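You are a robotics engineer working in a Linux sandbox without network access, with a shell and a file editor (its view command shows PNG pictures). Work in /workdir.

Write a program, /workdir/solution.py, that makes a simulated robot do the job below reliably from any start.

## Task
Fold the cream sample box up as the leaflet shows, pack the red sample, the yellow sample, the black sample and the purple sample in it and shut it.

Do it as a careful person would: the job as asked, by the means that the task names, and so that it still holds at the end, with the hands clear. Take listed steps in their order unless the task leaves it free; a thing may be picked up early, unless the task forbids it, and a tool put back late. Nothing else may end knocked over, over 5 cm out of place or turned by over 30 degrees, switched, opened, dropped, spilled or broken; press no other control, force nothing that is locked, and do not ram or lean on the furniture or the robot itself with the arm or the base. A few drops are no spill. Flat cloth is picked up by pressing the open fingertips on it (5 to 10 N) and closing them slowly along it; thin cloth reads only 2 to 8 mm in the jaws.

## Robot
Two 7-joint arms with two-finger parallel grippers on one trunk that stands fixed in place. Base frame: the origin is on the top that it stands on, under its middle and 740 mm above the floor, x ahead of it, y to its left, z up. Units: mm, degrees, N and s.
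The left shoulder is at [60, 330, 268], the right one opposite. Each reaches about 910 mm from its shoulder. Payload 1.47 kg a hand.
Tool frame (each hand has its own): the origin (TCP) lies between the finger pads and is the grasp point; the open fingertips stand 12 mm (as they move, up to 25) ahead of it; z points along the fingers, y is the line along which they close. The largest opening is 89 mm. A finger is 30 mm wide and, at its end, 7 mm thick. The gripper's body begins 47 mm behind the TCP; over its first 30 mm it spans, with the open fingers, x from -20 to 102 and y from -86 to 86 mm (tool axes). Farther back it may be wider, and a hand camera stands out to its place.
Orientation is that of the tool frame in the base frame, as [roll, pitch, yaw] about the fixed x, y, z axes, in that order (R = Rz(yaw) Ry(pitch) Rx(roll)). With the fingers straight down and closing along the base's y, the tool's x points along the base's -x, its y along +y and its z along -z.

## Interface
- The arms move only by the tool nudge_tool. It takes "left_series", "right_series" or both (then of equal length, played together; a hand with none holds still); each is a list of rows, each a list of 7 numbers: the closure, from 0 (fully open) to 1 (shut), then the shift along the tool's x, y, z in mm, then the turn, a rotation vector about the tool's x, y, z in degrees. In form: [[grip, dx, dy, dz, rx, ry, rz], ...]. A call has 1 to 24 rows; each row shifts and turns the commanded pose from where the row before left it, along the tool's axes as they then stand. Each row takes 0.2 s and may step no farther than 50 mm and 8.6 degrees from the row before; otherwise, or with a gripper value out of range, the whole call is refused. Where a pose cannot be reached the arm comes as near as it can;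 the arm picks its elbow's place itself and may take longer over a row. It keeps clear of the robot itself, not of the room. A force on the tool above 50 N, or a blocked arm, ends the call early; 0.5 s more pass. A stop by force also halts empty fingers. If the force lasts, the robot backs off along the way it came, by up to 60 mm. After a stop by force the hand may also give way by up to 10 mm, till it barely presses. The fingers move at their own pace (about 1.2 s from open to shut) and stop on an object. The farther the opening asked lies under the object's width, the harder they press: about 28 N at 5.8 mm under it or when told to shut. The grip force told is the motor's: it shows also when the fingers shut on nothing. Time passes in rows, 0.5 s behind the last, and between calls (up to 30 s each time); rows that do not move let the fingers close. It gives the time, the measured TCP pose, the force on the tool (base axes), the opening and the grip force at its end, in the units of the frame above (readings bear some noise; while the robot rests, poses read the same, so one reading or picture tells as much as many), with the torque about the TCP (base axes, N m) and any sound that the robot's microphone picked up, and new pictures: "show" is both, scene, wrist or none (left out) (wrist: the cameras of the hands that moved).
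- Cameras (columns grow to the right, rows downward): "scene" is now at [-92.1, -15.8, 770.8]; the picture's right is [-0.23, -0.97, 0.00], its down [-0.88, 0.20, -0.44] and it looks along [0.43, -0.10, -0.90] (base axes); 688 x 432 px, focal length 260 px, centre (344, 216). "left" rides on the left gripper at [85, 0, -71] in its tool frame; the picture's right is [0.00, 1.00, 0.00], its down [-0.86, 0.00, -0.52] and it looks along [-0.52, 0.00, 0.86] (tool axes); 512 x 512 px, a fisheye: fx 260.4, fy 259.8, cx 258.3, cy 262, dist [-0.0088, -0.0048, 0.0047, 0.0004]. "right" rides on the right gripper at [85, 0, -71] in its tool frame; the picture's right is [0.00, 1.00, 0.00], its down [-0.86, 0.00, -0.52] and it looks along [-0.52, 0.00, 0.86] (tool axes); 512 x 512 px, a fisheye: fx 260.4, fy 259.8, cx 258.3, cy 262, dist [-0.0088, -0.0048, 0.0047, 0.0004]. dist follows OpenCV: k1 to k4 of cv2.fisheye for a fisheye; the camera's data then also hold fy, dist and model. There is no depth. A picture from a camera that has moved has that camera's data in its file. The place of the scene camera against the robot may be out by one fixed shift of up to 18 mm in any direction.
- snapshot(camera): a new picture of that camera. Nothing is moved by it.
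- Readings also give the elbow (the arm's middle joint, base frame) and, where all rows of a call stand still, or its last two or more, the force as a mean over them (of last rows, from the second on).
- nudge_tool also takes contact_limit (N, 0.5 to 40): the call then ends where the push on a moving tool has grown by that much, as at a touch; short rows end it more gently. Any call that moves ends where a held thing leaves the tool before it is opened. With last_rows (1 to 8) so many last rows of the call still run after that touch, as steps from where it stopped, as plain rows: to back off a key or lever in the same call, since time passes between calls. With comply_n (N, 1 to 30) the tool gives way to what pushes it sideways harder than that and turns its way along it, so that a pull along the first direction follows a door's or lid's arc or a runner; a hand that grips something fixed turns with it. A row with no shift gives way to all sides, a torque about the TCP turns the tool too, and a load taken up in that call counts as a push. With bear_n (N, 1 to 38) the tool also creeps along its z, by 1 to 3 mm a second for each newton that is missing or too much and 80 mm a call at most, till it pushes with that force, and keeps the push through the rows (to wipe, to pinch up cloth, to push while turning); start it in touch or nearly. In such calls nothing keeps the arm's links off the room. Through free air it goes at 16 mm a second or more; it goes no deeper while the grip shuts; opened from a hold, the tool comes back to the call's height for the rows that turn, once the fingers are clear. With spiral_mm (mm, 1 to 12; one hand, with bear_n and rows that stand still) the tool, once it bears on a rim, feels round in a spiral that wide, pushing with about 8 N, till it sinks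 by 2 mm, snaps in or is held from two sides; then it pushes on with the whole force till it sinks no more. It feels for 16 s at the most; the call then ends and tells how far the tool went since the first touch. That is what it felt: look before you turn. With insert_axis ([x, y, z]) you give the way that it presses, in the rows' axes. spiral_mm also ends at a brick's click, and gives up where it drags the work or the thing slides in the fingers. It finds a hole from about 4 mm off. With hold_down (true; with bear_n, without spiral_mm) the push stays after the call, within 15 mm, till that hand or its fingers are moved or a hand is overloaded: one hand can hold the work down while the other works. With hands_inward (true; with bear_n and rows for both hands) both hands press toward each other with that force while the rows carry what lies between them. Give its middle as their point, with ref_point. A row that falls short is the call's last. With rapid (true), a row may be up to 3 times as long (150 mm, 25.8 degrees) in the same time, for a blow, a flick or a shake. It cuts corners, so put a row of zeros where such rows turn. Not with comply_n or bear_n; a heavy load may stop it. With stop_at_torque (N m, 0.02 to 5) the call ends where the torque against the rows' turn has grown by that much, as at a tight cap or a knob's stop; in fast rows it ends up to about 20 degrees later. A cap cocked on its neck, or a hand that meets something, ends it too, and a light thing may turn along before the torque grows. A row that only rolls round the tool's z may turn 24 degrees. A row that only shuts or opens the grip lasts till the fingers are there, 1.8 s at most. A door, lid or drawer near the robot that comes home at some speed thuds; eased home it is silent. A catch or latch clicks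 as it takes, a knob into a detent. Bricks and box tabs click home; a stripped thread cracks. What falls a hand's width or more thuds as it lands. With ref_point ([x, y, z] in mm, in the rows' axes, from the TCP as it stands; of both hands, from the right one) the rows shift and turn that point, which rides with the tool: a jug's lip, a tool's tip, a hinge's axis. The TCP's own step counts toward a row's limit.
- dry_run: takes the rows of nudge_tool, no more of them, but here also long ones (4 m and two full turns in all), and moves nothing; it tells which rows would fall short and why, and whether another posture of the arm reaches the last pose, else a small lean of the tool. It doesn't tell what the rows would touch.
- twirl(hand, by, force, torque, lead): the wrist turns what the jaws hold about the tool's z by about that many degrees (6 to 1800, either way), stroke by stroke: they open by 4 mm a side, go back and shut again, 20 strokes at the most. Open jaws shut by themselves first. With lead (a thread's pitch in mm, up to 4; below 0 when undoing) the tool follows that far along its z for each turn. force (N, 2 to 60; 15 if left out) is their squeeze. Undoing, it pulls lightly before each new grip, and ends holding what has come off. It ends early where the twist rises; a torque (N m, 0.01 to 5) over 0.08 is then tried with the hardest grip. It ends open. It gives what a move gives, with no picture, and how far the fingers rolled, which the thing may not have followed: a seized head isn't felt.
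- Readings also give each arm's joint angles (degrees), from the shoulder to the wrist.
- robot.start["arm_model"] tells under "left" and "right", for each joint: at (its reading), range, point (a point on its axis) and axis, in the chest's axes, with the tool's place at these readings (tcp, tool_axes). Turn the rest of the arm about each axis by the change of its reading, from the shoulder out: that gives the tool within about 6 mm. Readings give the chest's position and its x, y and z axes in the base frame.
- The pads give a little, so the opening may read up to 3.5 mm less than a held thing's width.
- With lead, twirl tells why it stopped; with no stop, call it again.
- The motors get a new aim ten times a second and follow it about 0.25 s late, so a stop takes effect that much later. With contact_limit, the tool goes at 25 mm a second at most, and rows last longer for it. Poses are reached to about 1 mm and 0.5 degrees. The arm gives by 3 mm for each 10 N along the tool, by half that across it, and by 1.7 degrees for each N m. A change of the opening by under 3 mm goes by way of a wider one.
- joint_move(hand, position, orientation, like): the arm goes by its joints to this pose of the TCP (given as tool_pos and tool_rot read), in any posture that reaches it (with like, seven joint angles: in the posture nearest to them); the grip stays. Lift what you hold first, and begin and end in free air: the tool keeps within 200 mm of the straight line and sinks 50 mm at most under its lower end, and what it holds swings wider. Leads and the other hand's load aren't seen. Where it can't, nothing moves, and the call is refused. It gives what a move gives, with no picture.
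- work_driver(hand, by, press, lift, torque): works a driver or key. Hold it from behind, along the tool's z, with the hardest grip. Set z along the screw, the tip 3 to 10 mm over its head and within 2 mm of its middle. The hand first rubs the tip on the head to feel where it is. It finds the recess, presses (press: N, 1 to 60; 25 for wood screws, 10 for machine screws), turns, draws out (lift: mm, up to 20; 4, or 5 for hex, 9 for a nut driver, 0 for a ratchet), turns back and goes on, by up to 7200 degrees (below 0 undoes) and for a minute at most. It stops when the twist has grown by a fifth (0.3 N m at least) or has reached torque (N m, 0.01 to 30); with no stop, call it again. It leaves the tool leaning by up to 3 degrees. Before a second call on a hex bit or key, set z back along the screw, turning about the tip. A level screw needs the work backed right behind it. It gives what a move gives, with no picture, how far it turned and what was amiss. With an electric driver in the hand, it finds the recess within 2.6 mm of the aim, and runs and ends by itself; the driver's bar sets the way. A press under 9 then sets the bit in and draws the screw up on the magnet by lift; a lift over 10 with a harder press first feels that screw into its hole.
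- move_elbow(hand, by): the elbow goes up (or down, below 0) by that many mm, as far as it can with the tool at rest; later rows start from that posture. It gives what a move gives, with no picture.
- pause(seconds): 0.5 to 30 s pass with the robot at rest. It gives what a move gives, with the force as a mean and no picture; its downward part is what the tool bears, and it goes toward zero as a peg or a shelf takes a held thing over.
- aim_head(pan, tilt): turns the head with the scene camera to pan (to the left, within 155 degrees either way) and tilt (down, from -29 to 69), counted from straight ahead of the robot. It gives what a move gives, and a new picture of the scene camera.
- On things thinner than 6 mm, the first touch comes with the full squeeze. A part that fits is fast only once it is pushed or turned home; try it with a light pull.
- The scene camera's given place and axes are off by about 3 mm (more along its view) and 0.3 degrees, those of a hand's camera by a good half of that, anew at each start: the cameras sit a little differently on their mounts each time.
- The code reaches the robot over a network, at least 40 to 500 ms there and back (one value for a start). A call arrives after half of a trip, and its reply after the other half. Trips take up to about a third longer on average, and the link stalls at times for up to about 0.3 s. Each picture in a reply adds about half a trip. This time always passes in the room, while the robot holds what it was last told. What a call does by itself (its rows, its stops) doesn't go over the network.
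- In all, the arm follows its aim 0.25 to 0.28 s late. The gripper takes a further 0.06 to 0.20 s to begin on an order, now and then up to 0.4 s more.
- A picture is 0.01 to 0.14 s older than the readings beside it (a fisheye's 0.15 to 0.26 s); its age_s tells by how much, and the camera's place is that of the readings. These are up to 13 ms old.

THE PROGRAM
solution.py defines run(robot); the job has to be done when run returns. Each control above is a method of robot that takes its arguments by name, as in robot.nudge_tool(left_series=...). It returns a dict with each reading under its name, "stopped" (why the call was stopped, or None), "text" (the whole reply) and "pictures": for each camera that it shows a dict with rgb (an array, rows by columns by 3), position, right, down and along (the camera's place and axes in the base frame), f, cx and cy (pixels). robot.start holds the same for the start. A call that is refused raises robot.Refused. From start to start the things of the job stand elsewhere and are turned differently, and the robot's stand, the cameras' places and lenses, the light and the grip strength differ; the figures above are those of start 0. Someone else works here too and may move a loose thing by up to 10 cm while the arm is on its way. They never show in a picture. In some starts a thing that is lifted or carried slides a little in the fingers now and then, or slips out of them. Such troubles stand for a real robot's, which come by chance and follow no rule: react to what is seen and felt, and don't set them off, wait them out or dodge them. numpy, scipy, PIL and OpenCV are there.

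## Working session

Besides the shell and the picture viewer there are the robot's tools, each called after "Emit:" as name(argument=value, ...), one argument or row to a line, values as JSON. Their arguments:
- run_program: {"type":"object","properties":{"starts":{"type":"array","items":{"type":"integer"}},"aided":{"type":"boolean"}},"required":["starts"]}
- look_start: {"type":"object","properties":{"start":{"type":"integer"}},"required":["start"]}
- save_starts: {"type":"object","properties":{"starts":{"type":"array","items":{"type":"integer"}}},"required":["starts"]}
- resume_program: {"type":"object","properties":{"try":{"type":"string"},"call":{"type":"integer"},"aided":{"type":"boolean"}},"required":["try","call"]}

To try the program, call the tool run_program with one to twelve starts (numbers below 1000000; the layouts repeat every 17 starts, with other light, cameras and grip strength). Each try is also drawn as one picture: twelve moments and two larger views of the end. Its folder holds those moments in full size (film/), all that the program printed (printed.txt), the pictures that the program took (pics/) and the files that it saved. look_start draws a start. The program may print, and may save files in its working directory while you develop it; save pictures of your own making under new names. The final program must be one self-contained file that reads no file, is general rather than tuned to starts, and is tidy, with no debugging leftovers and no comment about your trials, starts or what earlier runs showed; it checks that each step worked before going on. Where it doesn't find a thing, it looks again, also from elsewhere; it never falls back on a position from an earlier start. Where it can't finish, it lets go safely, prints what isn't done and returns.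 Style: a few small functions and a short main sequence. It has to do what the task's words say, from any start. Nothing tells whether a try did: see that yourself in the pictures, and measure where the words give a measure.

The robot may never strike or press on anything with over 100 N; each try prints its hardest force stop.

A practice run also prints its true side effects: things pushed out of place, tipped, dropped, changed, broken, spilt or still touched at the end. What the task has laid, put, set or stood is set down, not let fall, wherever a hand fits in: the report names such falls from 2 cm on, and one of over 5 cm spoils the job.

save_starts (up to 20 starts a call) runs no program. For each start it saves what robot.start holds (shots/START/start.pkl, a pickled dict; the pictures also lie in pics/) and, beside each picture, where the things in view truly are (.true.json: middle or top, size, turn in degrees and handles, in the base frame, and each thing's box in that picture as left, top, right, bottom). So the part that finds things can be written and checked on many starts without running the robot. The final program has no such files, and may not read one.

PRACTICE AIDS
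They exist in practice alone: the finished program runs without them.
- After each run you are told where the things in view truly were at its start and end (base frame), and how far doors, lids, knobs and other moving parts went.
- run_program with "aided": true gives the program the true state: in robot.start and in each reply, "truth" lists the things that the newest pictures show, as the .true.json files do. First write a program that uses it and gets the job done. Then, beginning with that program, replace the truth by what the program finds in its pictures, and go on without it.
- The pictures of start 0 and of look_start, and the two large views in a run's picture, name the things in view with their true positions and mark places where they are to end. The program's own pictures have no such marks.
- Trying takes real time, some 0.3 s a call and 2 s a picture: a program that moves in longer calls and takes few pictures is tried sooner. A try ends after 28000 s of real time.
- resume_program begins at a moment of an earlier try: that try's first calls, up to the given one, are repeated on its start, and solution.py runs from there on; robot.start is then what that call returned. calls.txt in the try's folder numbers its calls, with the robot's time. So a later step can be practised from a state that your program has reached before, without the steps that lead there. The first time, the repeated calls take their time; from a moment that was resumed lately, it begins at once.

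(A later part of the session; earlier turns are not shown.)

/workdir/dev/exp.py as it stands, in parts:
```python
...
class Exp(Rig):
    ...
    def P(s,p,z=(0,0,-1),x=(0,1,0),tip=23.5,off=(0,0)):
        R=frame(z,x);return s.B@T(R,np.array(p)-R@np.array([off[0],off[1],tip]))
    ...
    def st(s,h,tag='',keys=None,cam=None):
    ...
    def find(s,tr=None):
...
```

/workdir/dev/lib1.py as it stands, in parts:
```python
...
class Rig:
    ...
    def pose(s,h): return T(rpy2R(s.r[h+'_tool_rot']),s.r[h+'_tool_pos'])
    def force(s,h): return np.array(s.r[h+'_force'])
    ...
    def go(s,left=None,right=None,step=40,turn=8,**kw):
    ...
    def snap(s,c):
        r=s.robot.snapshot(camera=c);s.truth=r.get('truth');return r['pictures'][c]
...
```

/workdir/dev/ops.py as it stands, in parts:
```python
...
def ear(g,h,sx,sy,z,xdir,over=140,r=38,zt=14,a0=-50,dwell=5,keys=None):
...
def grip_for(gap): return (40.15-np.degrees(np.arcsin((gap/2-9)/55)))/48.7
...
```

Emit:
resume_program(
  try="043_start7",
  call=94,
  aided=true,
)

```text
start 7: the program ran to its end; ended at 231 s after 37 calls; force stops 0; side effects: sample box is still touched; picture: runs/044_start7/film.png
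truly, at the start (base frame, mm): cream sample box middle [163.0, 130.0, 2.0], turned -98.0 degrees; red sample middle [189.0, -238.0, 18.0], turned -11.0 degrees; cream sample box inside top [165.0, 130.0, 3.0], turned -98.0 degrees; yellow sample middle [264.0, -252.0, 18.0], turned -11.0 degrees; black sample middle [203.0, -163.0, 18.0], turned -11.0 degrees; purple sample middle [278.0, -177.0, 18.0], turned -11.0 degrees; blue work t-shirt middle [592.0, -533.0, 48.0], its own corners (two of the hem, then the upper outer ends) [[498.0, -541.0, 8.0], [602.0, -513.0, 6.0], [512.0, -662.0, 16.0], [523.0, -473.0, 5.0]], the middle of its top edge [703.0, -565.0, 8.0], 12% lying open; cream sample box lid flap middle [413.0, 94.0, 2.0], turned to 0.0 degrees (shut 90.0, open 0.0); cream sample box right lid wing middle [324.0, 8.0, 2.0], turned to 0.0 degrees (shut 90.0, open 0.0); cream sample box lid middle [335.0, 106.0, 2.0], turned to -0.0 degrees (shut 90.0, open 0.0); white laundry tub middle [600.0, -555.0, 45.0], turned -90.0 degrees; cream sample box left lid wing middle [351.0, 203.0, 2.0], turned to 0.0 degrees (shut 90.0, open 0.0); cream sample box right back ear middle [236.0, 10.0, 2.0], turned to 0.0 degrees (shut 90.0, open 0.0); cream sample box back wall middle [252.0, 118.0, 2.0], turned to -0.0 degrees (shut 90.0, open 0.0); cream sample box left back ear middle [266.0, 225.0, 2.0], turned to 0.0 degrees (shut 90.0, open 0.0); folded blue work t-shirt middle [189.0, -564.0, 29.0], turned -89.0 degrees
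truly, at the end (base frame, mm): cream sample box middle [302.0, 58.0, 1.0], turned -94.0 degrees; red sample middle [189.0, -238.0, 18.0], turned -11.0 degrees; cream sample box inside top [304.0, 58.0, 3.0], turned -94.0 degrees; yellow sample middle [264.0, -252.0, 18.0], turned -11.0 degrees; black sample middle [203.0, -163.0, 18.0], turned -11.0 degrees; purple sample middle [278.0, -177.0, 18.0], turned -11.0 degrees; cream sample box inner wall middle [228.0, 63.0, 53.0], turned to 75.8 degrees (shut 90.0, open 0.0); cream sample box back wall middle [391.0, 53.0, 2.0], turned to 0.6 degrees (shut 90.0, open 0.0); cream sample box wall top middle [208.0, 64.0, 41.0], turned to 28.4 degrees (shut 90.0, open 0.0); cream sample box front wall middle [222.0, 63.0, 20.0], turned to 52.3 degrees (shut 90.0, open 0.0); cream sample box left front ear middle [242.0, 119.0, 23.0], turned to 89.2 degrees (shut 90.0, open 0.0); cream sample box right front ear middle [235.0, 5.0, 23.0], turned to 89.2 degrees (shut 90.0, open 0.0); cream sample box left side middle [308.0, 144.0, 24.0], turned to 91.9 degrees (shut 90.0, open 0.0); cream sample box right side middle [297.0, -27.0, 24.0], turned to 91.8 degrees (shut 90.0, open 0.0); cream sample box right back ear middle [379.0, -48.0, 24.0], turned to -37.4 degrees (shut 90.0, open 0.0); cream sample box left back ear middle [390.0, 156.0, 24.0], turned to -43.9 degrees (shut 90.0, open 0.0)
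truly, parts that move: cream sample box lid flap turns from 90 (shut) to 0 (open) degrees: 0 at the start, 0 to 0 on the way, 0 at the end; cream sample box right lid wing turns from 90 (shut) to 0 (open) degrees: 0 at the start, 0 to 0 on the way, 0 at the end; cream sample box lid turns from 90 (shut) to 0 (open) degrees: -0 at the start, -0 to -0 on the way, -0 at the end; cream sample box left lid wing turns from 90 (shut) to 0 (open) degrees: 0 at the start, 0 to 0.1 on the way, 0.1 at the end; cream sample box right back ear turns from 90 (shut) to 0 (open) degrees: 0 at the start, -70.5 to 0.4 on the way, -37.4 at the end; cream sample box back wall turns from 90 (shut) to 0 (open) degrees: -0 at the start, -0 to 2.8 on the way, 0.6 at the end; cream sample box left back ear turns from 90 (shut) to 0 (open) degrees: 0 at the start, -44 to 0 on the way, -43.9 at the end; cream sample box right side turns from 90 (shut) to 0 (open) degrees: 0.4 at the start, 0.3 to 158.3 on the way, 91.8 at the end
[301.4  61.4]
pass1 r [   0.9 -111.8   41.8] e [ 0.8 -4.1  2.7] F [ 3.2 -9.9  8.5] b=([303.0, 60.0, 1.0], -94.0, 0) fw=-0.2 iw=34.5 lfe=89.6 ls=92.0 rfe=90.9 rs=92.0 wt=25.1 
back r [   1.3 -143.6    4.5] e [0. 0. 0.] F [-1.4 -0.1  0.2] b=([303.0, 60.0, 1.0], -94.0, 0) fw=-0.1 iw=12.1 lfe=89.6 ls=92.0 rfe=90.9 rs=92.0 wt=7.0 
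pass2 r [  -0.4 -100.2   31.8] e [-0.4 -2.   1.6] F [-0.5 -4.5  1.2] b=([303.0, 60.0, 1.0], -94.0, 0) fw=9.6 iw=36.1 lfe=89.6 ls=91.9 rfe=90.9 rs=92.0 wt=27.4 
pinched r [  -0.2 -114.8   25.9] e [-0.1  2.5  1.6] F [0.4 1.9 0.6] b=([303.0, 59.0, 1.0], -94.0, 0) fw=8.6 iw=49.8 lfe=89.6 ls=91.9 rfe=90.9 rs=92.0 wt=30.4 
over r [  0.2 -62.9  72.3] e [ 0.3 -2.7 -0. ] F [-0.2 -3.2 -1.7] b=([303.0, 59.0, 4.0], -94.0, 3) fw=85.2 iw=7.8 lfe=89.6 ls=91.9 rfe=90.9 rs=91.9 wt=7.1 
rest r [  0.9 -91.6 118.4] e [0. 0. 0.] F [-0.   0.3  0.7] b=([303.0, 59.0, 1.0], -94.0, 0) fw=45.8 iw=20.9 lfe=89.6 ls=91.9 rfe=90.8 rs=91.9 wt=12.6 
[302.6  59. ]
flat r [  0.2 -45.9  50.2] e [0.3 1.4 2. ] F [-0.2 -1.9  4. ] fw=90.6 iw=50.9 lfe=90.2 ls=91.9 rfe=90.8 rs=91.9 wt=33.7 
   gap 43.9 0.1
135 r [ -0.6 -53.3  36.9] e [-0.6  2.5  3.5] F [ 0.7 -0.5  4. ] fw=90.5 iw=89.5 lfe=89.9 ls=91.9 rfe=90.8 rs=91.9 wt=33.8 
   gap 28.5 2.7
165 r [ -0.6 -60.9  35.3] e [-0.6  1.8  1.9] F [-3.3 -0.2  0.7] fw=88.7 iw=124.7 lfe=89.6 ls=91.9 rfe=89.6 rs=91.9 wt=27.2 
   gap 15.6 7.8
180 r [ -0.2 -61.7  35.3] e [-0.   3.6  2.2] F [-2.6  3.1  1.5] fw=90.6 iw=133.1 lfe=90.0 ls=91.9 rfe=90.0 rs=91.9 wt=26.8 
   gap 12.4 7.0
down1 r [ -0.9 -61.6  32.6] e [-0.9  2.3  7.6] F [ 2.6 -1.7 14.8] fw=90.6 iw=132.1 lfe=90.1 ls=91.9 rfe=90.1 rs=91.9 wt=30.2 
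   gap 12.9 9.3
down2 r [ -1.8 -61.5  28.5] e [-1.7  2.3  8.5] F [ 2.9 -1.3 14.8] fw=90.6 iw=130.5 lfe=90.1 ls=91.9 rfe=90.1 rs=91.9 wt=34.8 
   gap 13.1 9.8
down3 r [ -2.6 -61.6  22.8] e [-2.4  2.2  7.8] F [ 1.7 -1.8 14.2] fw=90.7 iw=128.5 lfe=90.1 ls=91.9 rfe=90.1 rs=91.9 wt=40.5 
   gap 13.1 9.8
hard r [ -2.7 -62.6  20.8] e [-2.6  1.4  5.8] F [-0.6 -0.2 11.3] fw=90.7 iw=126.2 lfe=90.1 ls=92.0 rfe=90.1 rs=91.9 wt=48.0 
   gap 11.0 20.1
down4 r [ -2.5 -63.5  19.8] e [-2.4  0.5  9.8] F [ 2.6 -5.2 20.5] fw=90.7 iw=121.9 lfe=90.0 ls=92.0 rfe=90.0 rs=92.0 wt=57.1 
   gap 9.1 19.8
free r [  0.8 -63.3  70.5] e [0. 0. 0.] F [-0.4  0.5  0.1] fw=52.3 iw=75.8 lfe=89.2 ls=91.9 rfe=89.2 rs=91.8 wt=28.4 
   gap 35.5 0.0
```

```bash
cd /workdir/dev
tail -9 ../runs/044_start7/calls.txt; cat > t1.py <<'E'
def run(robot):
    g=Exp(robot);g.snap('right');g.find(g.truth);P=g.P;h='right';xdir=(-1,0,0)
    g.grip['right']=1
    def S(t,cam=None,h='right'): g.st(h,t,['front wall','wall top','inner'],cam=cam);print('   gap',g.r['right_finger_gap'],g.r['right_finger_force'])
    def D(z,gr): 
        g.r=g.robot.nudge_tool(right_series=[[gr,0,0,z/3,0,0,0]]*3);g.cmd[h]=g.pose(h)
    S('start')
    g.go(**{h:[(None,grip_for(8))]});S('light')
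    for k in range(3): D(3,grip_for(8));S('down')
    g.go(**{h:[(None,grip_for(20))]});S('open')
    D(-14,grip_for(20));S('up')
    g.go(**{h:[(None,grip_for(8))]});S('light')
    for k in range(4): D(4,grip_for(8));S('down')
    g.go(**{h:[(None,0.6)]});D(-50,0.6);S('free',h)
E
./mk
```

```text
123 221.0 s nudge_tool
124 222.4 s nudge_tool
125 223.8 s nudge_tool
126 225.0 s nudge_tool
127 226.4 s nudge_tool
128 226.7 s snapshot
129 229.3 s nudge_tool
130 230.7 s nudge_tool
131 230.9 s snapshot
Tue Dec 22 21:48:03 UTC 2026
```

Emit:
resume_program(
  try="044_start7",
  call=128,
  aided=true,
)

```text
start 7: the program ran to its end; ended at 248 s after 15 calls; force stops 0; side effects: sample box is still touched; sample box roll is still touched; sample box inner is still touched; picture: runs/045_start7/film.png
truly, at the start (base frame, mm): cream sample box middle [163.0, 130.0, 2.0], turned -98.0 degrees; red sample middle [189.0, -238.0, 18.0], turned -11.0 degrees; cream sample box inside top [165.0, 130.0, 3.0], turned -98.0 degrees; yellow sample middle [264.0, -252.0, 18.0], turned -11.0 degrees; black sample middle [203.0, -163.0, 18.0], turned -11.0 degrees; purple sample middle [278.0, -177.0, 18.0], turned -11.0 degrees; blue work t-shirt middle [592.0, -533.0, 48.0], its own corners (two of the hem, then the upper outer ends) [[498.0, -541.0, 8.0], [602.0, -513.0, 6.0], [512.0, -662.0, 16.0], [523.0, -473.0, 5.0]], the middle of its top edge [703.0, -565.0, 8.0], 12% lying open; cream sample box lid flap middle [413.0, 94.0, 2.0], turned to 0.0 degrees (shut 90.0, open 0.0); cream sample box right lid wing middle [324.0, 8.0, 2.0], turned to 0.0 degrees (shut 90.0, open 0.0); cream sample box lid middle [335.0, 106.0, 2.0], turned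 to -0.0 degrees (shut 90.0, open 0.0); white laundry tub middle [600.0, -555.0, 45.0], turned -90.0 degrees; cream sample box left lid wing middle [351.0, 203.0, 2.0], turned to 0.0 degrees (shut 90.0, open 0.0); cream sample box right back ear middle [236.0, 10.0, 2.0], turned to 0.0 degrees (shut 90.0, open 0.0); cream sample box back wall middle [252.0, 118.0, 2.0], turned to -0.0 degrees (shut 90.0, open 0.0); cream sample box left back ear middle [266.0, 225.0, 2.0], turned to 0.0 degrees (shut 90.0, open 0.0); folded blue work t-shirt middle [189.0, -564.0, 29.0], turned -89.0 degrees
truly, at the end (base frame, mm): cream sample box middle [302.0, 58.0, 1.0], turned -94.0 degrees; red sample middle [189.0, -238.0, 18.0], turned -11.0 degrees; cream sample box inside top [304.0, 58.0, 3.0], turned -94.0 degrees; yellow sample middle [264.0, -252.0, 18.0], turned -11.0 degrees; black sample middle [203.0, -163.0, 18.0], turned -11.0 degrees; purple sample middle [278.0, -177.0, 18.0], turned -11.0 degrees; cream sample box inner wall middle [244.0, 62.0, 49.0], turned to 79.1 degrees (shut 90.0, open 0.0); cream sample box wall top middle [221.0, 63.0, 47.0], turned to 34.5 degrees (shut 90.0, open 0.0); cream sample box back wall middle [391.0, 53.0, 2.0], turned to 0.6 degrees (shut 90.0, open 0.0); cream sample box front wall middle [228.0, 63.0, 23.0], turned to 70.3 degrees (shut 90.0, open 0.0); cream sample box left front ear middle [242.0, 119.0, 23.0], turned to 89.2 degrees (shut 90.0, open 0.0); cream sample box right front ear middle [235.0, 5.0, 23.0], turned to 89.2 degrees (shut 90.0, open 0.0); cream sample box left side middle [307.0, 144.0, 24.0], turned to 91.9 degrees (shut 90.0, open 0.0); cream sample box right side middle [297.0, -28.0, 24.0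], turned to 91.8 degrees (shut 90.0, open 0.0); cream sample box left back ear middle [390.0, 156.0, 24.0], turned to -43.9 degrees (shut 90.0, open 0.0); cream sample box right back ear middle [379.0, -48.0, 24.0], turned to -37.4 degrees (shut 90.0, open 0.0)
truly, parts that move: cream sample box lid flap turns from 90 (shut) to 0 (open) degrees: 0 at the start, 0 to 0 on the way, 0 at the end; cream sample box right lid wing turns from 90 (shut) to 0 (open) degrees: 0 at the start, 0 to 0 on the way, 0 at the end; cream sample box lid turns from 90 (shut) to 0 (open) degrees: -0 at the start, -0 to -0 on the way, -0 at the end; cream sample box left lid wing turns from 90 (shut) to 0 (open) degrees: 0 at the start, 0 to 0 on the way, 0 at the end; cream sample box right back ear turns from 90 (shut) to 0 (open) degrees: 0 at the start, -37.5 to 0 on the way, -37.4 at the end; cream sample box back wall turns from 90 (shut) to 0 (open) degrees: -0 at the start, -0 to 2.8 on the way, 0.6 at the end; cream sample box left back ear turns from 90 (shut) to 0 (open) degrees: 0 at the start, -43.9 to 0 on the way, -43.9 at the end; cream sample box left side turns from 90 (shut) to 0 (open) degrees: 92 at the start, 91.9 to 92 on the way, 91.9 at the end
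start r [ -3.1 -63.3  19.5] e [0. 0. 0.] F [ 2.5 -5.8 21.3] fw=90.7 iw=121.9 wt=57.1 
   gap 9.2 19.9
light r [ -2.9 -63.4  19.4] e [0. 0. 0.] F [-0.9 -0.5 -0.1] fw=90.6 iw=120.2 wt=58.8 
   gap 9.2 7.2
down r [ -3.1 -63.2  13. ] e [0. 0. 0.] F [-0.7 -1.9  8.6] fw=90.6 iw=120.3 wt=58.9 
   gap 9.2 7.1
down r [ -3.  -63.4   9.8] e [0. 0. 0.] F [-0.8 -2.7  8.7] fw=90.6 iw=119.7 wt=59.6 
   gap 9.2 7.6
down r [ -3.  -63.3   6.8] e [0. 0. 0.] F [-0.4 -2.6  8.3] fw=90.6 iw=119.5 wt=59.8 
   gap 9.2 7.9
open r [ -3.  -62.7   7. ] e [-0.   0.5  0.2] F [0.5 1.8 1. ] fw=90.1 iw=119.2 wt=52.5 
   gap 18.4 1.0
up r [  0.5 -61.8  15.1] e [0. 0. 0.] F [-1.1  3.  -1. ] fw=89.9 iw=119.6 wt=48.2 
   gap 18.4 1.6
light r [  0.4 -62.5  15.7] e [0. 0. 0.] F [0.9 1.1 0.2] fw=90.6 iw=123.8 wt=51.9 
   gap 10.7 10.5
down r [  0.3 -63.   15.4] e [0. 0. 0.] F [ 3.9 -0.1  7.1] fw=90.6 iw=122.0 wt=55.7 
   gap 9.7 9.1
down r [ -0.8 -63.4  12.2] e [0. 0. 0.] F [ 2.7 -1.4  9.3] fw=90.6 iw=120.4 wt=58.8 
   gap 9.3 7.5
down r [ -1.7 -63.5   8.5] e [0. 0. 0.] F [ 1.4 -2.4  8.5] fw=90.6 iw=119.7 wt=59.7 
   gap 9.3 7.1
down r [ -2.4 -63.5   5. ] e [0. 0. 0.] F [ 0.6 -2.4  8.5] fw=90.6 iw=119.5 wt=59.9 
   gap 9.6 7.7
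free r [  0.2 -63.8  50.4] e [0. 0. 0.] F [-0.9 -1.6 -0.1] fw=70.3 iw=79.1 wt=34.5 
   gap 36.1 1.3
```

```bash
cd /workdir/dev; cat > t1.py <<'E'
def run(robot):
    g=Exp(robot);g.snap('right');g.find(g.truth);P=g.P;h='right';xdir=(-1,0,0)
    g.grip['right']=1
    def S(t,cam=None,h='right'): g.st(h,t,['front wall','wall top','inner'],cam=cam);print('   gap',g.r['right_finger_gap'],g.r['right_finger_force'])
    W=lambda y,z,x=58:g.P((x,y,z),(0,0,-1),xdir)
    g.go(**{h:[(None,grip_for(17))]});S('open')
    g.go(**{h:[W(-62.5,18,0),W(-62.5,18)]},step=15);S('moved')
    g.go(**{h:[(None,grip_for(11))]});S('light')
    L=lambda x,y,z:g.P((x,y,z),(0.3,0,-1),(0,1,0))
    g.go(left=[P((0,42,70),(0.05,-0.3,-1))]);g.go(left=[L(-70,30,90),L(-70,-58,80),L(-70,-58,62)]);S('over',h='left')
    for z in(56,53,50,47,44,41):
        g.go(left=[L(-70,-58,z)],step=2);S('press',h='left')
        if g.force('left')[2]>32:break
    g.go(left=[L(-70,-58,80)]);S('up',h='left',cam='right')
    g.go(**{h:[(None,0.6)]});g.go(**{h:[W(-63,70)]},step=20);S('free',h)
E
./mk
```

```text
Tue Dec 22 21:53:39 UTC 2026
```

Emit:
resume_program(
  try="044_start7",
  call=128,
  aided=true,
)

```text
start 7: the program ran to its end; ended at 249 s after 17 calls; force stops 0; side effects: sample box front is still touched; sample box inner is still touched; picture: runs/046_start7/film.png
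truly, at the start (base frame, mm): cream sample box middle [163.0, 130.0, 2.0], turned -98.0 degrees; red sample middle [189.0, -238.0, 18.0], turned -11.0 degrees; cream sample box inside top [165.0, 130.0, 3.0], turned -98.0 degrees; yellow sample middle [264.0, -252.0, 18.0], turned -11.0 degrees; black sample middle [203.0, -163.0, 18.0], turned -11.0 degrees; purple sample middle [278.0, -177.0, 18.0], turned -11.0 degrees; blue work t-shirt middle [592.0, -533.0, 48.0], its own corners (two of the hem, then the upper outer ends) [[498.0, -541.0, 8.0], [602.0, -513.0, 6.0], [512.0, -662.0, 16.0], [523.0, -473.0, 5.0]], the middle of its top edge [703.0, -565.0, 8.0], 12% lying open; cream sample box lid flap middle [413.0, 94.0, 2.0], turned to 0.0 degrees (shut 90.0, open 0.0); cream sample box right lid wing middle [324.0, 8.0, 2.0], turned to 0.0 degrees (shut 90.0, open 0.0); cream sample box lid middle [335.0, 106.0, 2.0], turned to -0.0 degrees (shut 90.0, open 0.0); white laundry tub middle [600.0, -555.0, 45.0], turned -90.0 degrees; cream sample box left lid wing middle [351.0, 203.0, 2.0], turned to 0.0 degrees (shut 90.0, open 0.0); cream sample box right back ear middle [236.0, 10.0, 2.0], turned to 0.0 degrees (shut 90.0, open 0.0); cream sample box back wall middle [252.0, 118.0, 2.0], turned to -0.0 degrees (shut 90.0, open 0.0); cream sample box left back ear middle [266.0, 225.0, 2.0], turned to 0.0 degrees (shut 90.0, open 0.0); folded blue work t-shirt middle [189.0, -564.0, 29.0], turned -89.0 degrees
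truly, at the end (base frame, mm): cream sample box middle [286.0, 47.0, 37.0], turned -94.0 degrees; red sample middle [189.0, -238.0, 18.0], turned -11.0 degrees; cream sample box inside top [288.0, 47.0, 38.0], turned -94.0 degrees; yellow sample middle [264.0, -252.0, 18.0], turned -11.0 degrees; black sample middle [203.0, -163.0, 18.0], turned -11.0 degrees; purple sample middle [278.0, -177.0, 18.0], turned -11.0 degrees; cream sample box right front ear middle [222.0, -3.0, 71.0], turned to 89.4 degrees (shut 90.0, open 0.0); cream sample box inner wall middle [240.0, 54.0, 78.0], turned to 97.3 degrees (shut 90.0, open 0.0); cream sample box right side middle [283.0, -36.0, 67.0], turned to 91.8 degrees (shut 90.0, open 0.0); cream sample box left front ear middle [230.0, 111.0, 61.0], turned to 89.4 degrees (shut 90.0, open 0.0); cream sample box front wall middle [221.0, 55.0, 67.0], turned to 83.9 degrees (shut 90.0, open 0.0); cream sample box wall top middle [224.0, 57.0, 92.0], turned to 42.1 degrees (shut 90.0, open 0.0); cream sample box left side middle [295.0, 134.0, 51.0], turned to 91.9 degrees (shut 90.0, open 0.0); cream sample box right back ear middle [364.0, -59.0, 58.0], turned to -37.4 degrees (shut 90.0, open 0.0); cream sample box left back ear middle [377.0, 145.0, 40.0], turned to -43.9 degrees (shut 90.0, open 0.0); cream sample box back wall middle [374.0, 40.0, 26.0], turned to 0.5 degrees (shut 90.0, open 0.0)
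truly, parts that move: cream sample box lid flap turns from 90 (shut) to 0 (open) degrees: 0 at the start, 0 to 0 on the way, 0 at the end; cream sample box right lid wing turns from 90 (shut) to 0 (open) degrees: 0 at the start, 0 to 0 on the way, 0 at the end; cream sample box lid turns from 90 (shut) to 0 (open) degrees: -0 at the start, -0 to -0 on the way, -0 at the end; cream sample box left lid wing turns from 90 (shut) to 0 (open) degrees: 0 at the start, 0 to 0 on the way, 0 at the end; cream sample box right back ear turns from 90 (shut) to 0 (open) degrees: 0 at the start, -37.4 to 0 on the way, -37.4 at the end; cream sample box back wall turns from 90 (shut) to 0 (open) degrees: -0 at the start, -0 to 0.9 on the way, 0.5 at the end; cream sample box left back ear turns from 90 (shut) to 0 (open) degrees: 0 at the start, -43.9 to 0 on the way, -43.9 at the end; cream sample box wall top turns from 90 (shut) to 0 (open) degrees: 57.1 at the start, 42.1 to 66.6 on the way, 42.1 at the end
open r [ -2.5 -61.7  20. ] e [0.5 1.5 0.3] F [-0.6  2.8  0.8] fw=90.0 iw=119.6 wt=49.6 
   gap 14.8 1.0
moved r [ 60.4 -61.1   9.5] e [ 2.4  1.3 -8.5] F [-2.   3.8  0.6] fw=90.7 iw=125.8 wt=45.4 
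   gap 15.3 1.4
light r [ 61.  -62.    9.1] e [ 3.   0.3 -8.9] F [-1.7  1.8 -0.5] fw=90.6 iw=123.8 wt=51.1 
   gap 12.6 5.6
over l [-70.1 -58.7  60.8] e [0. 0. 0.] F [-0.9  0.3  0.4] fw=90.6 iw=122.5 wt=53.3 
   gap 11.5 4.7
press l [-70.4 -57.   56.8] e [0. 0. 0.] F [ 0.9 -0.5  0.2] fw=90.6 iw=122.5 wt=53.4 
   gap 11.5 4.7
press l [-70.2 -58.4  53.4] e [0. 0. 0.] F [1.6 0.9 0.3] fw=90.6 iw=122.5 wt=53.4 
   gap 11.5 4.2
press l [-70.3 -58.   52.6] e [-0.1 -0.   2.6] F [-1.5 -1.2  7.6] fw=90.6 iw=122.1 wt=54.2 
   gap 11.3 3.7
press l [-69.7 -57.5  51.9] e [0.3 0.4 4.9] F [-3.2 -1.8 14.1] fw=90.6 iw=120.0 wt=57.9 
   gap 10.4 2.7
press l [-69.8 -57.4  51.4] e [0.2 0.6 7.4] F [-4.5 -2.8 21.4] fw=90.5 iw=114.1 wt=64.9 
   gap 9.9 1.5
press l [-69.8 -57.2  51.1] e [ 0.2  0.8 10.1] F [-6.7 -4.7 29. ] fw=90.4 iw=112.6 wt=66.6 
   gap 9.9 1.3
up l [-69.4 -58.3  80.2] e [0. 0. 0.] F [-0.1  0.5  0.7] fw=90.4 iw=117.0 wt=61.7 
   gap 9.9 1.9
free r [ 69.4 -65.2  57.4] e [  9.4  -1.7 -12.7] F [  3.8   2.6 -22. ] fw=83.9 iw=97.3 wt=42.1 
   gap 37.1 1.9
```

```bash
cd /workdir/dev
grep -n "" ../runs/046_start7/calls.txt | tail -18; cat > t1.py <<'E'
def run(robot):
    g=Exp(robot);g.snap('right');g.find(g.truth);P=g.P;h='right';xdir=(-1,0,0)
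    g.grip['right']=grip_for(11);g.grip['left']=1
    def S(t,cam=None,h='right'): g.st(h,t,['front wall','wall top','inner'],cam=cam);print('   gap',g.r['right_finger_gap'],g.r['right_finger_force'])
    S('start',h='left')
    g.go(**{h:[(None,grip_for(7.5))]});S('firm',h='left')
    g.go(**{h:[(None,1)]});S('hard',h='left')
    g.r=g.robot.nudge_tool(left_series=[[1,0,0,1,0,0,0]]*2);S('more',h='left')
    print(g.r['text'][-300:])
    L=lambda x,y,z:g.P((x,y,z),(0.3,0,-1),(0,1,0))
    g.cmd['left']=g.pose('left')
    g.go(left=[L(-70,-58,80),L(-150,-30,120)]);S('up',h='left',cam='right')
    g.go(**{h:[(None,0.6)]});g.go(**{h:[g.P((58,-63,70),(0,0,-1),xdir)]},step=20);S('free',h)
E
./mk
```

```text
128:128 226.7 s snapshot
129:129 227.2 s snapshot
130:130 228.9 s nudge_tool
131:131 230.7 s nudge_tool
132:132 232.6 s nudge_tool
133:133 233.8 s nudge_tool
134:134 236.2 s nudge_tool
135:135 237.6 s nudge_tool
136:136 238.8 s nudge_tool
137:137 240.0 s nudge_tool
138:138 241.2 s nudge_tool
139:139 242.4 s nudge_tool
140:140 243.6 s nudge_tool
141:141 244.6 s nudge_tool
142:142 244.9 s snapshot
143:143 246.6 s nudge_tool
144:144 248.2 s nudge_tool
145:145 248.5 s snapshot
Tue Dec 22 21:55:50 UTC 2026
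```

```bash
cd /workdir/dev; ls -la; cat t1.py
```

```text
total 52
drwxr-xr-x 2 agent agent  4096 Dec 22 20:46 .
drwxr-xr-x 7 agent agent  4096 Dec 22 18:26 ..
-rw-r--r-- 1 agent agent  3153 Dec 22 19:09 exp.py
-rw-r--r-- 1 agent agent  1603 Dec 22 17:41 lib0.py
-rw-r--r-- 1 agent agent  3200 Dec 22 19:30 lib1.py
-rw-r--r-- 1 agent agent  1582 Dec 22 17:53 lib2.py
-rwxr-xr-x 1 agent agent    98 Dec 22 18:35 mk
-rw-r--r-- 1 agent agent 11232 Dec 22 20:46 ops.py
-rw-r--r-- 1 agent agent   787 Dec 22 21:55 t1.py
-rw-r--r-- 1 agent agent  1082 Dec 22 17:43 util.py
def run(robot):
    g=Exp(robot);g.snap('right');g.find(g.truth);P=g.P;h='right';xdir=(-1,0,0)
    g.grip['right']=grip_for(11);g.grip['left']=1
    def S(t,cam=None,h='right'): g.st(h,t,['front wall','wall top','inner'],cam=cam);print('   gap',g.r['right_finger_gap'],g.r['right_finger_force'])
    S('start',h='left')
    g.go(**{h:[(None,grip_for(7.5))]});S('firm',h='left')
    g.go(**{h:[(None,1)]});S('hard',h='left')
    g.r=g.robot.nudge_tool(left_series=[[1,0,0,1,0,0,0]]*2);S('more',h='left')
    print(g.r['text'][-300:])
    L=lambda x,y,z:g.P((x,y,z),(0.3,0,-1),(0,1,0))
    g.cmd['left']=g.pose('left')
    g.go(left=[L(-70,-58,80),L(-150,-30,120)]);S('up',h='left',cam='right')
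    g.go(**{h:[(None,0.6)]});g.go(**{h:[g.P((58,-63,70),(0,0,-1),xdir)]},step=20);S('free',h)
```

```bash
cd /workdir/dev; cat lib0.py lib1.py lib2.py exp.py
```

```text
import numpy as np, cv2, time
from scipy.spatial.transform import Rotation as Rot

def rpy2R(rpy): return Rot.from_euler('xyz', rpy, degrees=True).as_matrix()
def R2rpy(R): return Rot.from_matrix(R).as_euler('xyz', degrees=True).tolist()
def unit(v):
    v=np.asarray(v,float); return v/np.linalg.norm(v)
def frame(z,x):
    z=unit(z); x=unit(np.asarray(x,float)-z*np.dot(x,z)); return np.column_stack([x,np.cross(z,x),z])
def project(cam,P):
    P=np.atleast_2d(np.asarray(P,float))-np.asarray(cam['position'])
    x,y,z=P@np.asarray(cam['right']),P@np.asarray(cam['down']),P@np.asarray(cam['along'])
    if cam.get('model')=='fisheye':
        r=np.hypot(x,y); th=np.arctan2(r,z); k=cam['dist']
        d=th*(1+k[0]*th**2+k[1]*th**4+k[2]*th**6+k[3]*th**8)/np.maximum(r,1e-9)
        return np.column_stack([cam['cx']+cam['f']*x*d,cam['cy']+cam['fy']*y*d])
    return np.column_stack([cam['cx']+cam['f']*x/z,cam['cy']+cam['f']*y/z])
def rays(cam,uv):
    uv=np.atleast_2d(np.asarray(uv,float))
    a=(uv[:,0]-cam['cx'])/cam['f']; b=(uv[:,1]-cam['cy'])/cam.get('fy',cam['f'])
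    if cam.get('model')=='fisheye':
        d=np.hypot(a,b); th=d.copy(); k=cam['dist']
        for _ in range(6): th=d/(1+k[0]*th**2+k[1]*th**4+k[2]*th**6+k[3]*th**8)
        s=np.sin(th)/np.maximum(d,1e-9); v=np.column_stack([a*s,b*s,np.cos(th)])
    else: v=np.column_stack([a,b,np.ones_like(a)])
    v=v@np.array([cam['right'],cam['down'],cam['along']])
    return v/np.linalg.norm(v,axis=1)[:,None]
def on_plane(cam,uv,z=0):
    v=rays(cam,uv); p=np.asarray(cam['position'],float)
    return p+v*((z-p[2])/v[:,2])[:,None]

def T(R,p):
    M=np.eye(4);M[:3,:3]=R;M[:3,3]=p;return M
def RZ(a): return Rot.from_euler('z',a,degrees=True).as_matrix()
def RX(a): return Rot.from_euler('x',a,degrees=True).as_matrix()
def RY(a): return Rot.from_euler('y',a,degrees=True).as_matrix()
def tipz(g):
    a=np.radians(40.15-48.7*g); return 12+55*np.cos(a)-42.04
def gap_of(g):
    return 2*(9+55*np.sin(np.radians(40.15-48.7*g)))
class Rig:
    def __init__(s,robot):
        s.robot=robot;s.r=robot.start
        s.grip={h:float(np.clip(1-s.r[h+'_finger_gap']/89,0,1)) for h in('left','right')}
        for h in s.grip:
            if s.grip[h]>0.97:s.grip[h]=1.0
            if s.grip[h]<0.03:s.grip[h]=0.0
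        s.cmd={h:s.pose(h) for h in('left','right')}
    def pose(s,h): return T(rpy2R(s.r[h+'_tool_rot']),s.r[h+'_tool_pos'])
    def force(s,h): return np.array(s.r[h+'_force'])
    def rows(s,h,path,step,turn):
        cur=s.cmd[h];out=[];g=s.grip[h]
        for item in path:
            M,g1=(item if isinstance(item,tuple) else (item,g))
            if M is None:M=cur
            rv=Rot.from_matrix(cur[:3,:3].T@M[:3,:3]).as_rotvec();d=M[:3,3]-cur[:3,3]
            n=max(1,int(np.ceil(max(np.linalg.norm(d)/step,np.degrees(np.linalg.norm(rv))/turn)-1e-6)))
            for k in range(n):
                out.append([float(g+(g1-g)*(k+1)/n)]+(cur[:3,:3].T@d/n).tolist()+np.degrees(rv/n).tolist())
                cur=T(cur[:3,:3]@Rot.from_rotvec(rv/n).as_matrix(),cur[:3,3]+d/n)
            g=g1
        return out,cur,g
    def go(s,left=None,right=None,step=40,turn=8,**kw):
        rows={};end={}
        for h,p in(('left',left),('right',right)):
            if p is not None:
                rows[h],end[h],s.grip[h]=s.rows(h,p if isinstance(p,list) else [p],step,turn)
        n=max(len(v) for v in rows.values())
        for h,v in rows.items(): v+= [[v[-1][0]]+[0]*6]*(n-len(v))
        for i in range(0,n,24):
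            s.r=s.robot.nudge_tool(**{h+'_series':v[i:i+24] for h,v in rows.items()},**kw)
            if s.r['stopped']:break
        for h in rows: s.cmd[h]=s.pose(h) if (s.r['stopped'] or 'bear_n' in kw or np.linalg.norm(s.force(h))<2.0) else end[h]
        if s.r['stopped'] and 'passed its limit' in s.r['stopped']: raise RuntimeError(s.r['stopped'])
        return s.r['stopped']
    def jump(s,h,M,like=None):
        kw={} if like is None else {'like':list(like)}
        s.r=s.robot.joint_move(hand=h,position=M[:3,3].tolist(),orientation=R2rpy(M[:3,:3]),**kw);s.cmd[h]=M.copy()
    def snap(s,c):
        r=s.robot.snapshot(camera=c);s.truth=r.get('truth');return r['pictures'][c]
    def angles(s,tr=None):
        tr=tr or s.truth
        return {t['name'][17:] or 'box':(t['now'] if 'now' in t else (t['centre'],t['yaw'],t['tilt'])) for t in tr if t['name'].startswith('cream') and 'centre' in t}
    def say(s,h,B=np.eye(4),tag=''):
        M=np.linalg.inv(B)@s.pose(h);C=np.linalg.inv(B)@s.cmd[h]
        print(tag,h[0],'t',s.r['time'],'p',M[:3,3].round(1),'err',(M-C)[:3,3].round(1),'F',(B[:3,:3].T@s.force(h)).round(1),'gap',s.r[h+'_finger_gap'],s.r['stopped'] or '')
def box_truth(tr):
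    t={x['name']:x for x in tr}['cream sample box'];return T(RZ(t['yaw']),t['centre'][:2]+[0])

class Kin:
    def __init__(s,start,h):
        m=start['arm_model'][h];c=np.array(start['chest position'])
        s.at=np.array(m['at']);s.lim=np.array(m['range']);s.pt=np.array(m['point'])+c
        s.ax=np.array([unit(a) for a in m['axis']]);s.M=T(frame(m['tool_axes'][2],m['tool_axes'][0]),np.array(m['tcp'])+c)
        s.K=[np.array([[0,-a[2],a[1]],[a[2],0,-a[0]],[-a[1],a[0],0]]) for a in s.ax]
        s.sign=1 if h=='right' else -1
    def fk(s,q):
        R=np.eye(3);p=np.zeros(3);P=[];A=[]
        for i,d in enumerate(np.radians(q-s.at)):
            P.append(R@s.pt[i]+p);A.append(R@s.ax[i]);K=s.K[i]
            Ri=np.eye(3)+np.sin(d)*K+(1-np.cos(d))*K@K
            p=p+R@(s.pt[i]-Ri@s.pt[i]);R=R@Ri
        return T(R,p)@s.M,np.array(P),np.array(A)
    def ik(s,M,q,ref=None,n=60):
        q=np.array(q,float)
        for it in range(n):
            F,P,A=s.fk(q)
            e=np.r_[(M[:3,3]-F[:3,3])/300,Rot.from_matrix(M[:3,:3]@F[:3,:3].T).as_rotvec()]
            J=np.vstack([np.cross(A,F[:3,3]-P).T/300,A.T]);Ji=J.T@np.linalg.inv(J@J.T+1e-3*np.eye(6))
            dq=Ji@e
            if it<n-10: dq+=(np.eye(7)-Ji@J)@np.radians(np.array([0,0,-q[2],0,0,0,0]))*0.3
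            q=np.clip(q+np.degrees(dq*min(1,0.4/max(np.abs(dq).max(),1e-9))),s.lim[:,0]+3,s.lim[:,1]-3)
        return q,np.linalg.norm(e)*300
    def natural(s,M):
        d=M[:3,3]-M[:3,2]*250-s.pt[0];a=np.degrees(np.arctan2(d[1],d[0]))*s.ax[0][2]
        sols=[s.ik(M,[a,10,0,130,0,50,j]) for j in(0,-110,110)]
        return min(sols,key=lambda t:t[1]*10+abs(t[0][6])*0.05+abs(t[0][4])*0.1)

np.set_printoptions(suppress=True,linewidth=150)
class Exp(Rig):
    def __init__(s,robot,B=None):
        super().__init__(Logged(robot));s.K=None;s.B=B
        if 'arm_model' in robot.start: s.K={h:Kin(robot.start,h) for h in('left','right')}
    def P(s,p,z=(0,0,-1),x=(0,1,0),tip=23.5,off=(0,0)):
        R=frame(z,x);return s.B@T(R,np.array(p)-R@np.array([off[0],off[1],tip]))
    def nat(s,h,M):
        q,e=s.K[h].natural(M);s.jump(h,M,q)
        if e>1 or s.r['stopped']:print('JUMP',q.round(),e,s.r['stopped'])
    def st(s,h,tag='',keys=None,cam=None):
        M=np.linalg.inv(s.B)@s.pose(h);C=np.linalg.inv(s.B)@s.cmd[h]
        a=''
        if cam: s.snap(cam);a=s.angles()
        elif s.r.get('truth'): a=s.angles(s.r['truth'])
        if a and keys is not None: a=' '.join(f"{''.join(w[0] for w in k.split())}={v}" for k,v in sorted(a.items()) if any(x in k for x in keys))
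        st=s.r['stopped'] or ''
        snd=[l for l in s.r['text'].split('\n') if 'sound' in l or 'click' in l]
        print(tag,h[0],(M[:3,3]+M[:3,2]*23.5).round(1),'e',(M-C)[:3,3].round(1),'F',(s.B[:3,:3].T@s.force(h)).round(1),a,st[:90],*snd)
    def hold(s,h,n):
        s.go(**{h:[s.cmd[h]]*3},bear_n=n,hold_down=True)
    def find(s,tr=None):
        tr=tr or s.r.get('truth') or s.truth
        L={'left side':(-86.5,0),'right side':(86.5,0),'front wall':(0,-66.5),'back wall':(0,66.5)}
        t={x['name']:x for x in tr};b=t['cream sample box'];a=[];w=[]
        for k,v in L.items():
            if 'cream sample box '+k in t: a.append(v);w.append(t['cream sample box '+k]['pivot'][:2])
        a.append((0,0));w.append(b['centre'][:2]);a=np.array(a,float);w=np.array(w,float)
        yaw=b['yaw']
        if len(a)>3:
            A=a-a.mean(0);W=w-w.mean(0);yaw=np.degrees(np.arctan2((A[:,0]*W[:,1]-A[:,1]*W[:,0]).sum(),(A*W).sum()))
        R=RZ(yaw);s.B=T(R,np.r_[w.mean(0)-R[:2,:2]@a.mean(0),0]);return s.B
    def A(s,tag='',cam='scene'):
        s.snap(cam);a=s.angles();b=a.pop('box',None)
        print(tag,b,' '.join(f"{''.join(w[0] for w in k.split())}={v:.0f}" for k,v in sorted(a.items()) if abs(v)>0.9))

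class Logged:
    def __init__(s,robot):
        s._r=robot;s.start=robot.start;s.Refused=robot.Refused;s._f=open('log.txt','w');s._n=0
    def __getattr__(s,name):
        def call(**kw):
            s._n+=1
            short={k:(len(v) if k.endswith('series') else v) for k,v in kw.items()}
            try: r=getattr(s._r,name)(**kw)
            except s.Refused as e:
                s._f.write(f'#{s._n} {name} {short} REFUSED {e}\n');s._f.flush();raise
            s._f.write(f'#{s._n} {name} {short} t={r.get("time")} STOP={r.get("stopped")}\n')
            if name!='snapshot':
                for h in('left','right'):
                    if h+'_tool_pos' in r: s._f.write(f"    {h[0]} {r[h+'_tool_pos']} {r[h+'_tool_rot']} F{r[h+'_force']} g{r[h+'_finger_gap']} q{r[h+'_joint angles']}\n")
                for l in r['text'].split('\n'):
                    if l.strip() and not l.startswith(('left_','right_','time','chest','head')): s._f.write('    | '+l[:400]+'\n')
            s._f.flush();return r
        return call
```

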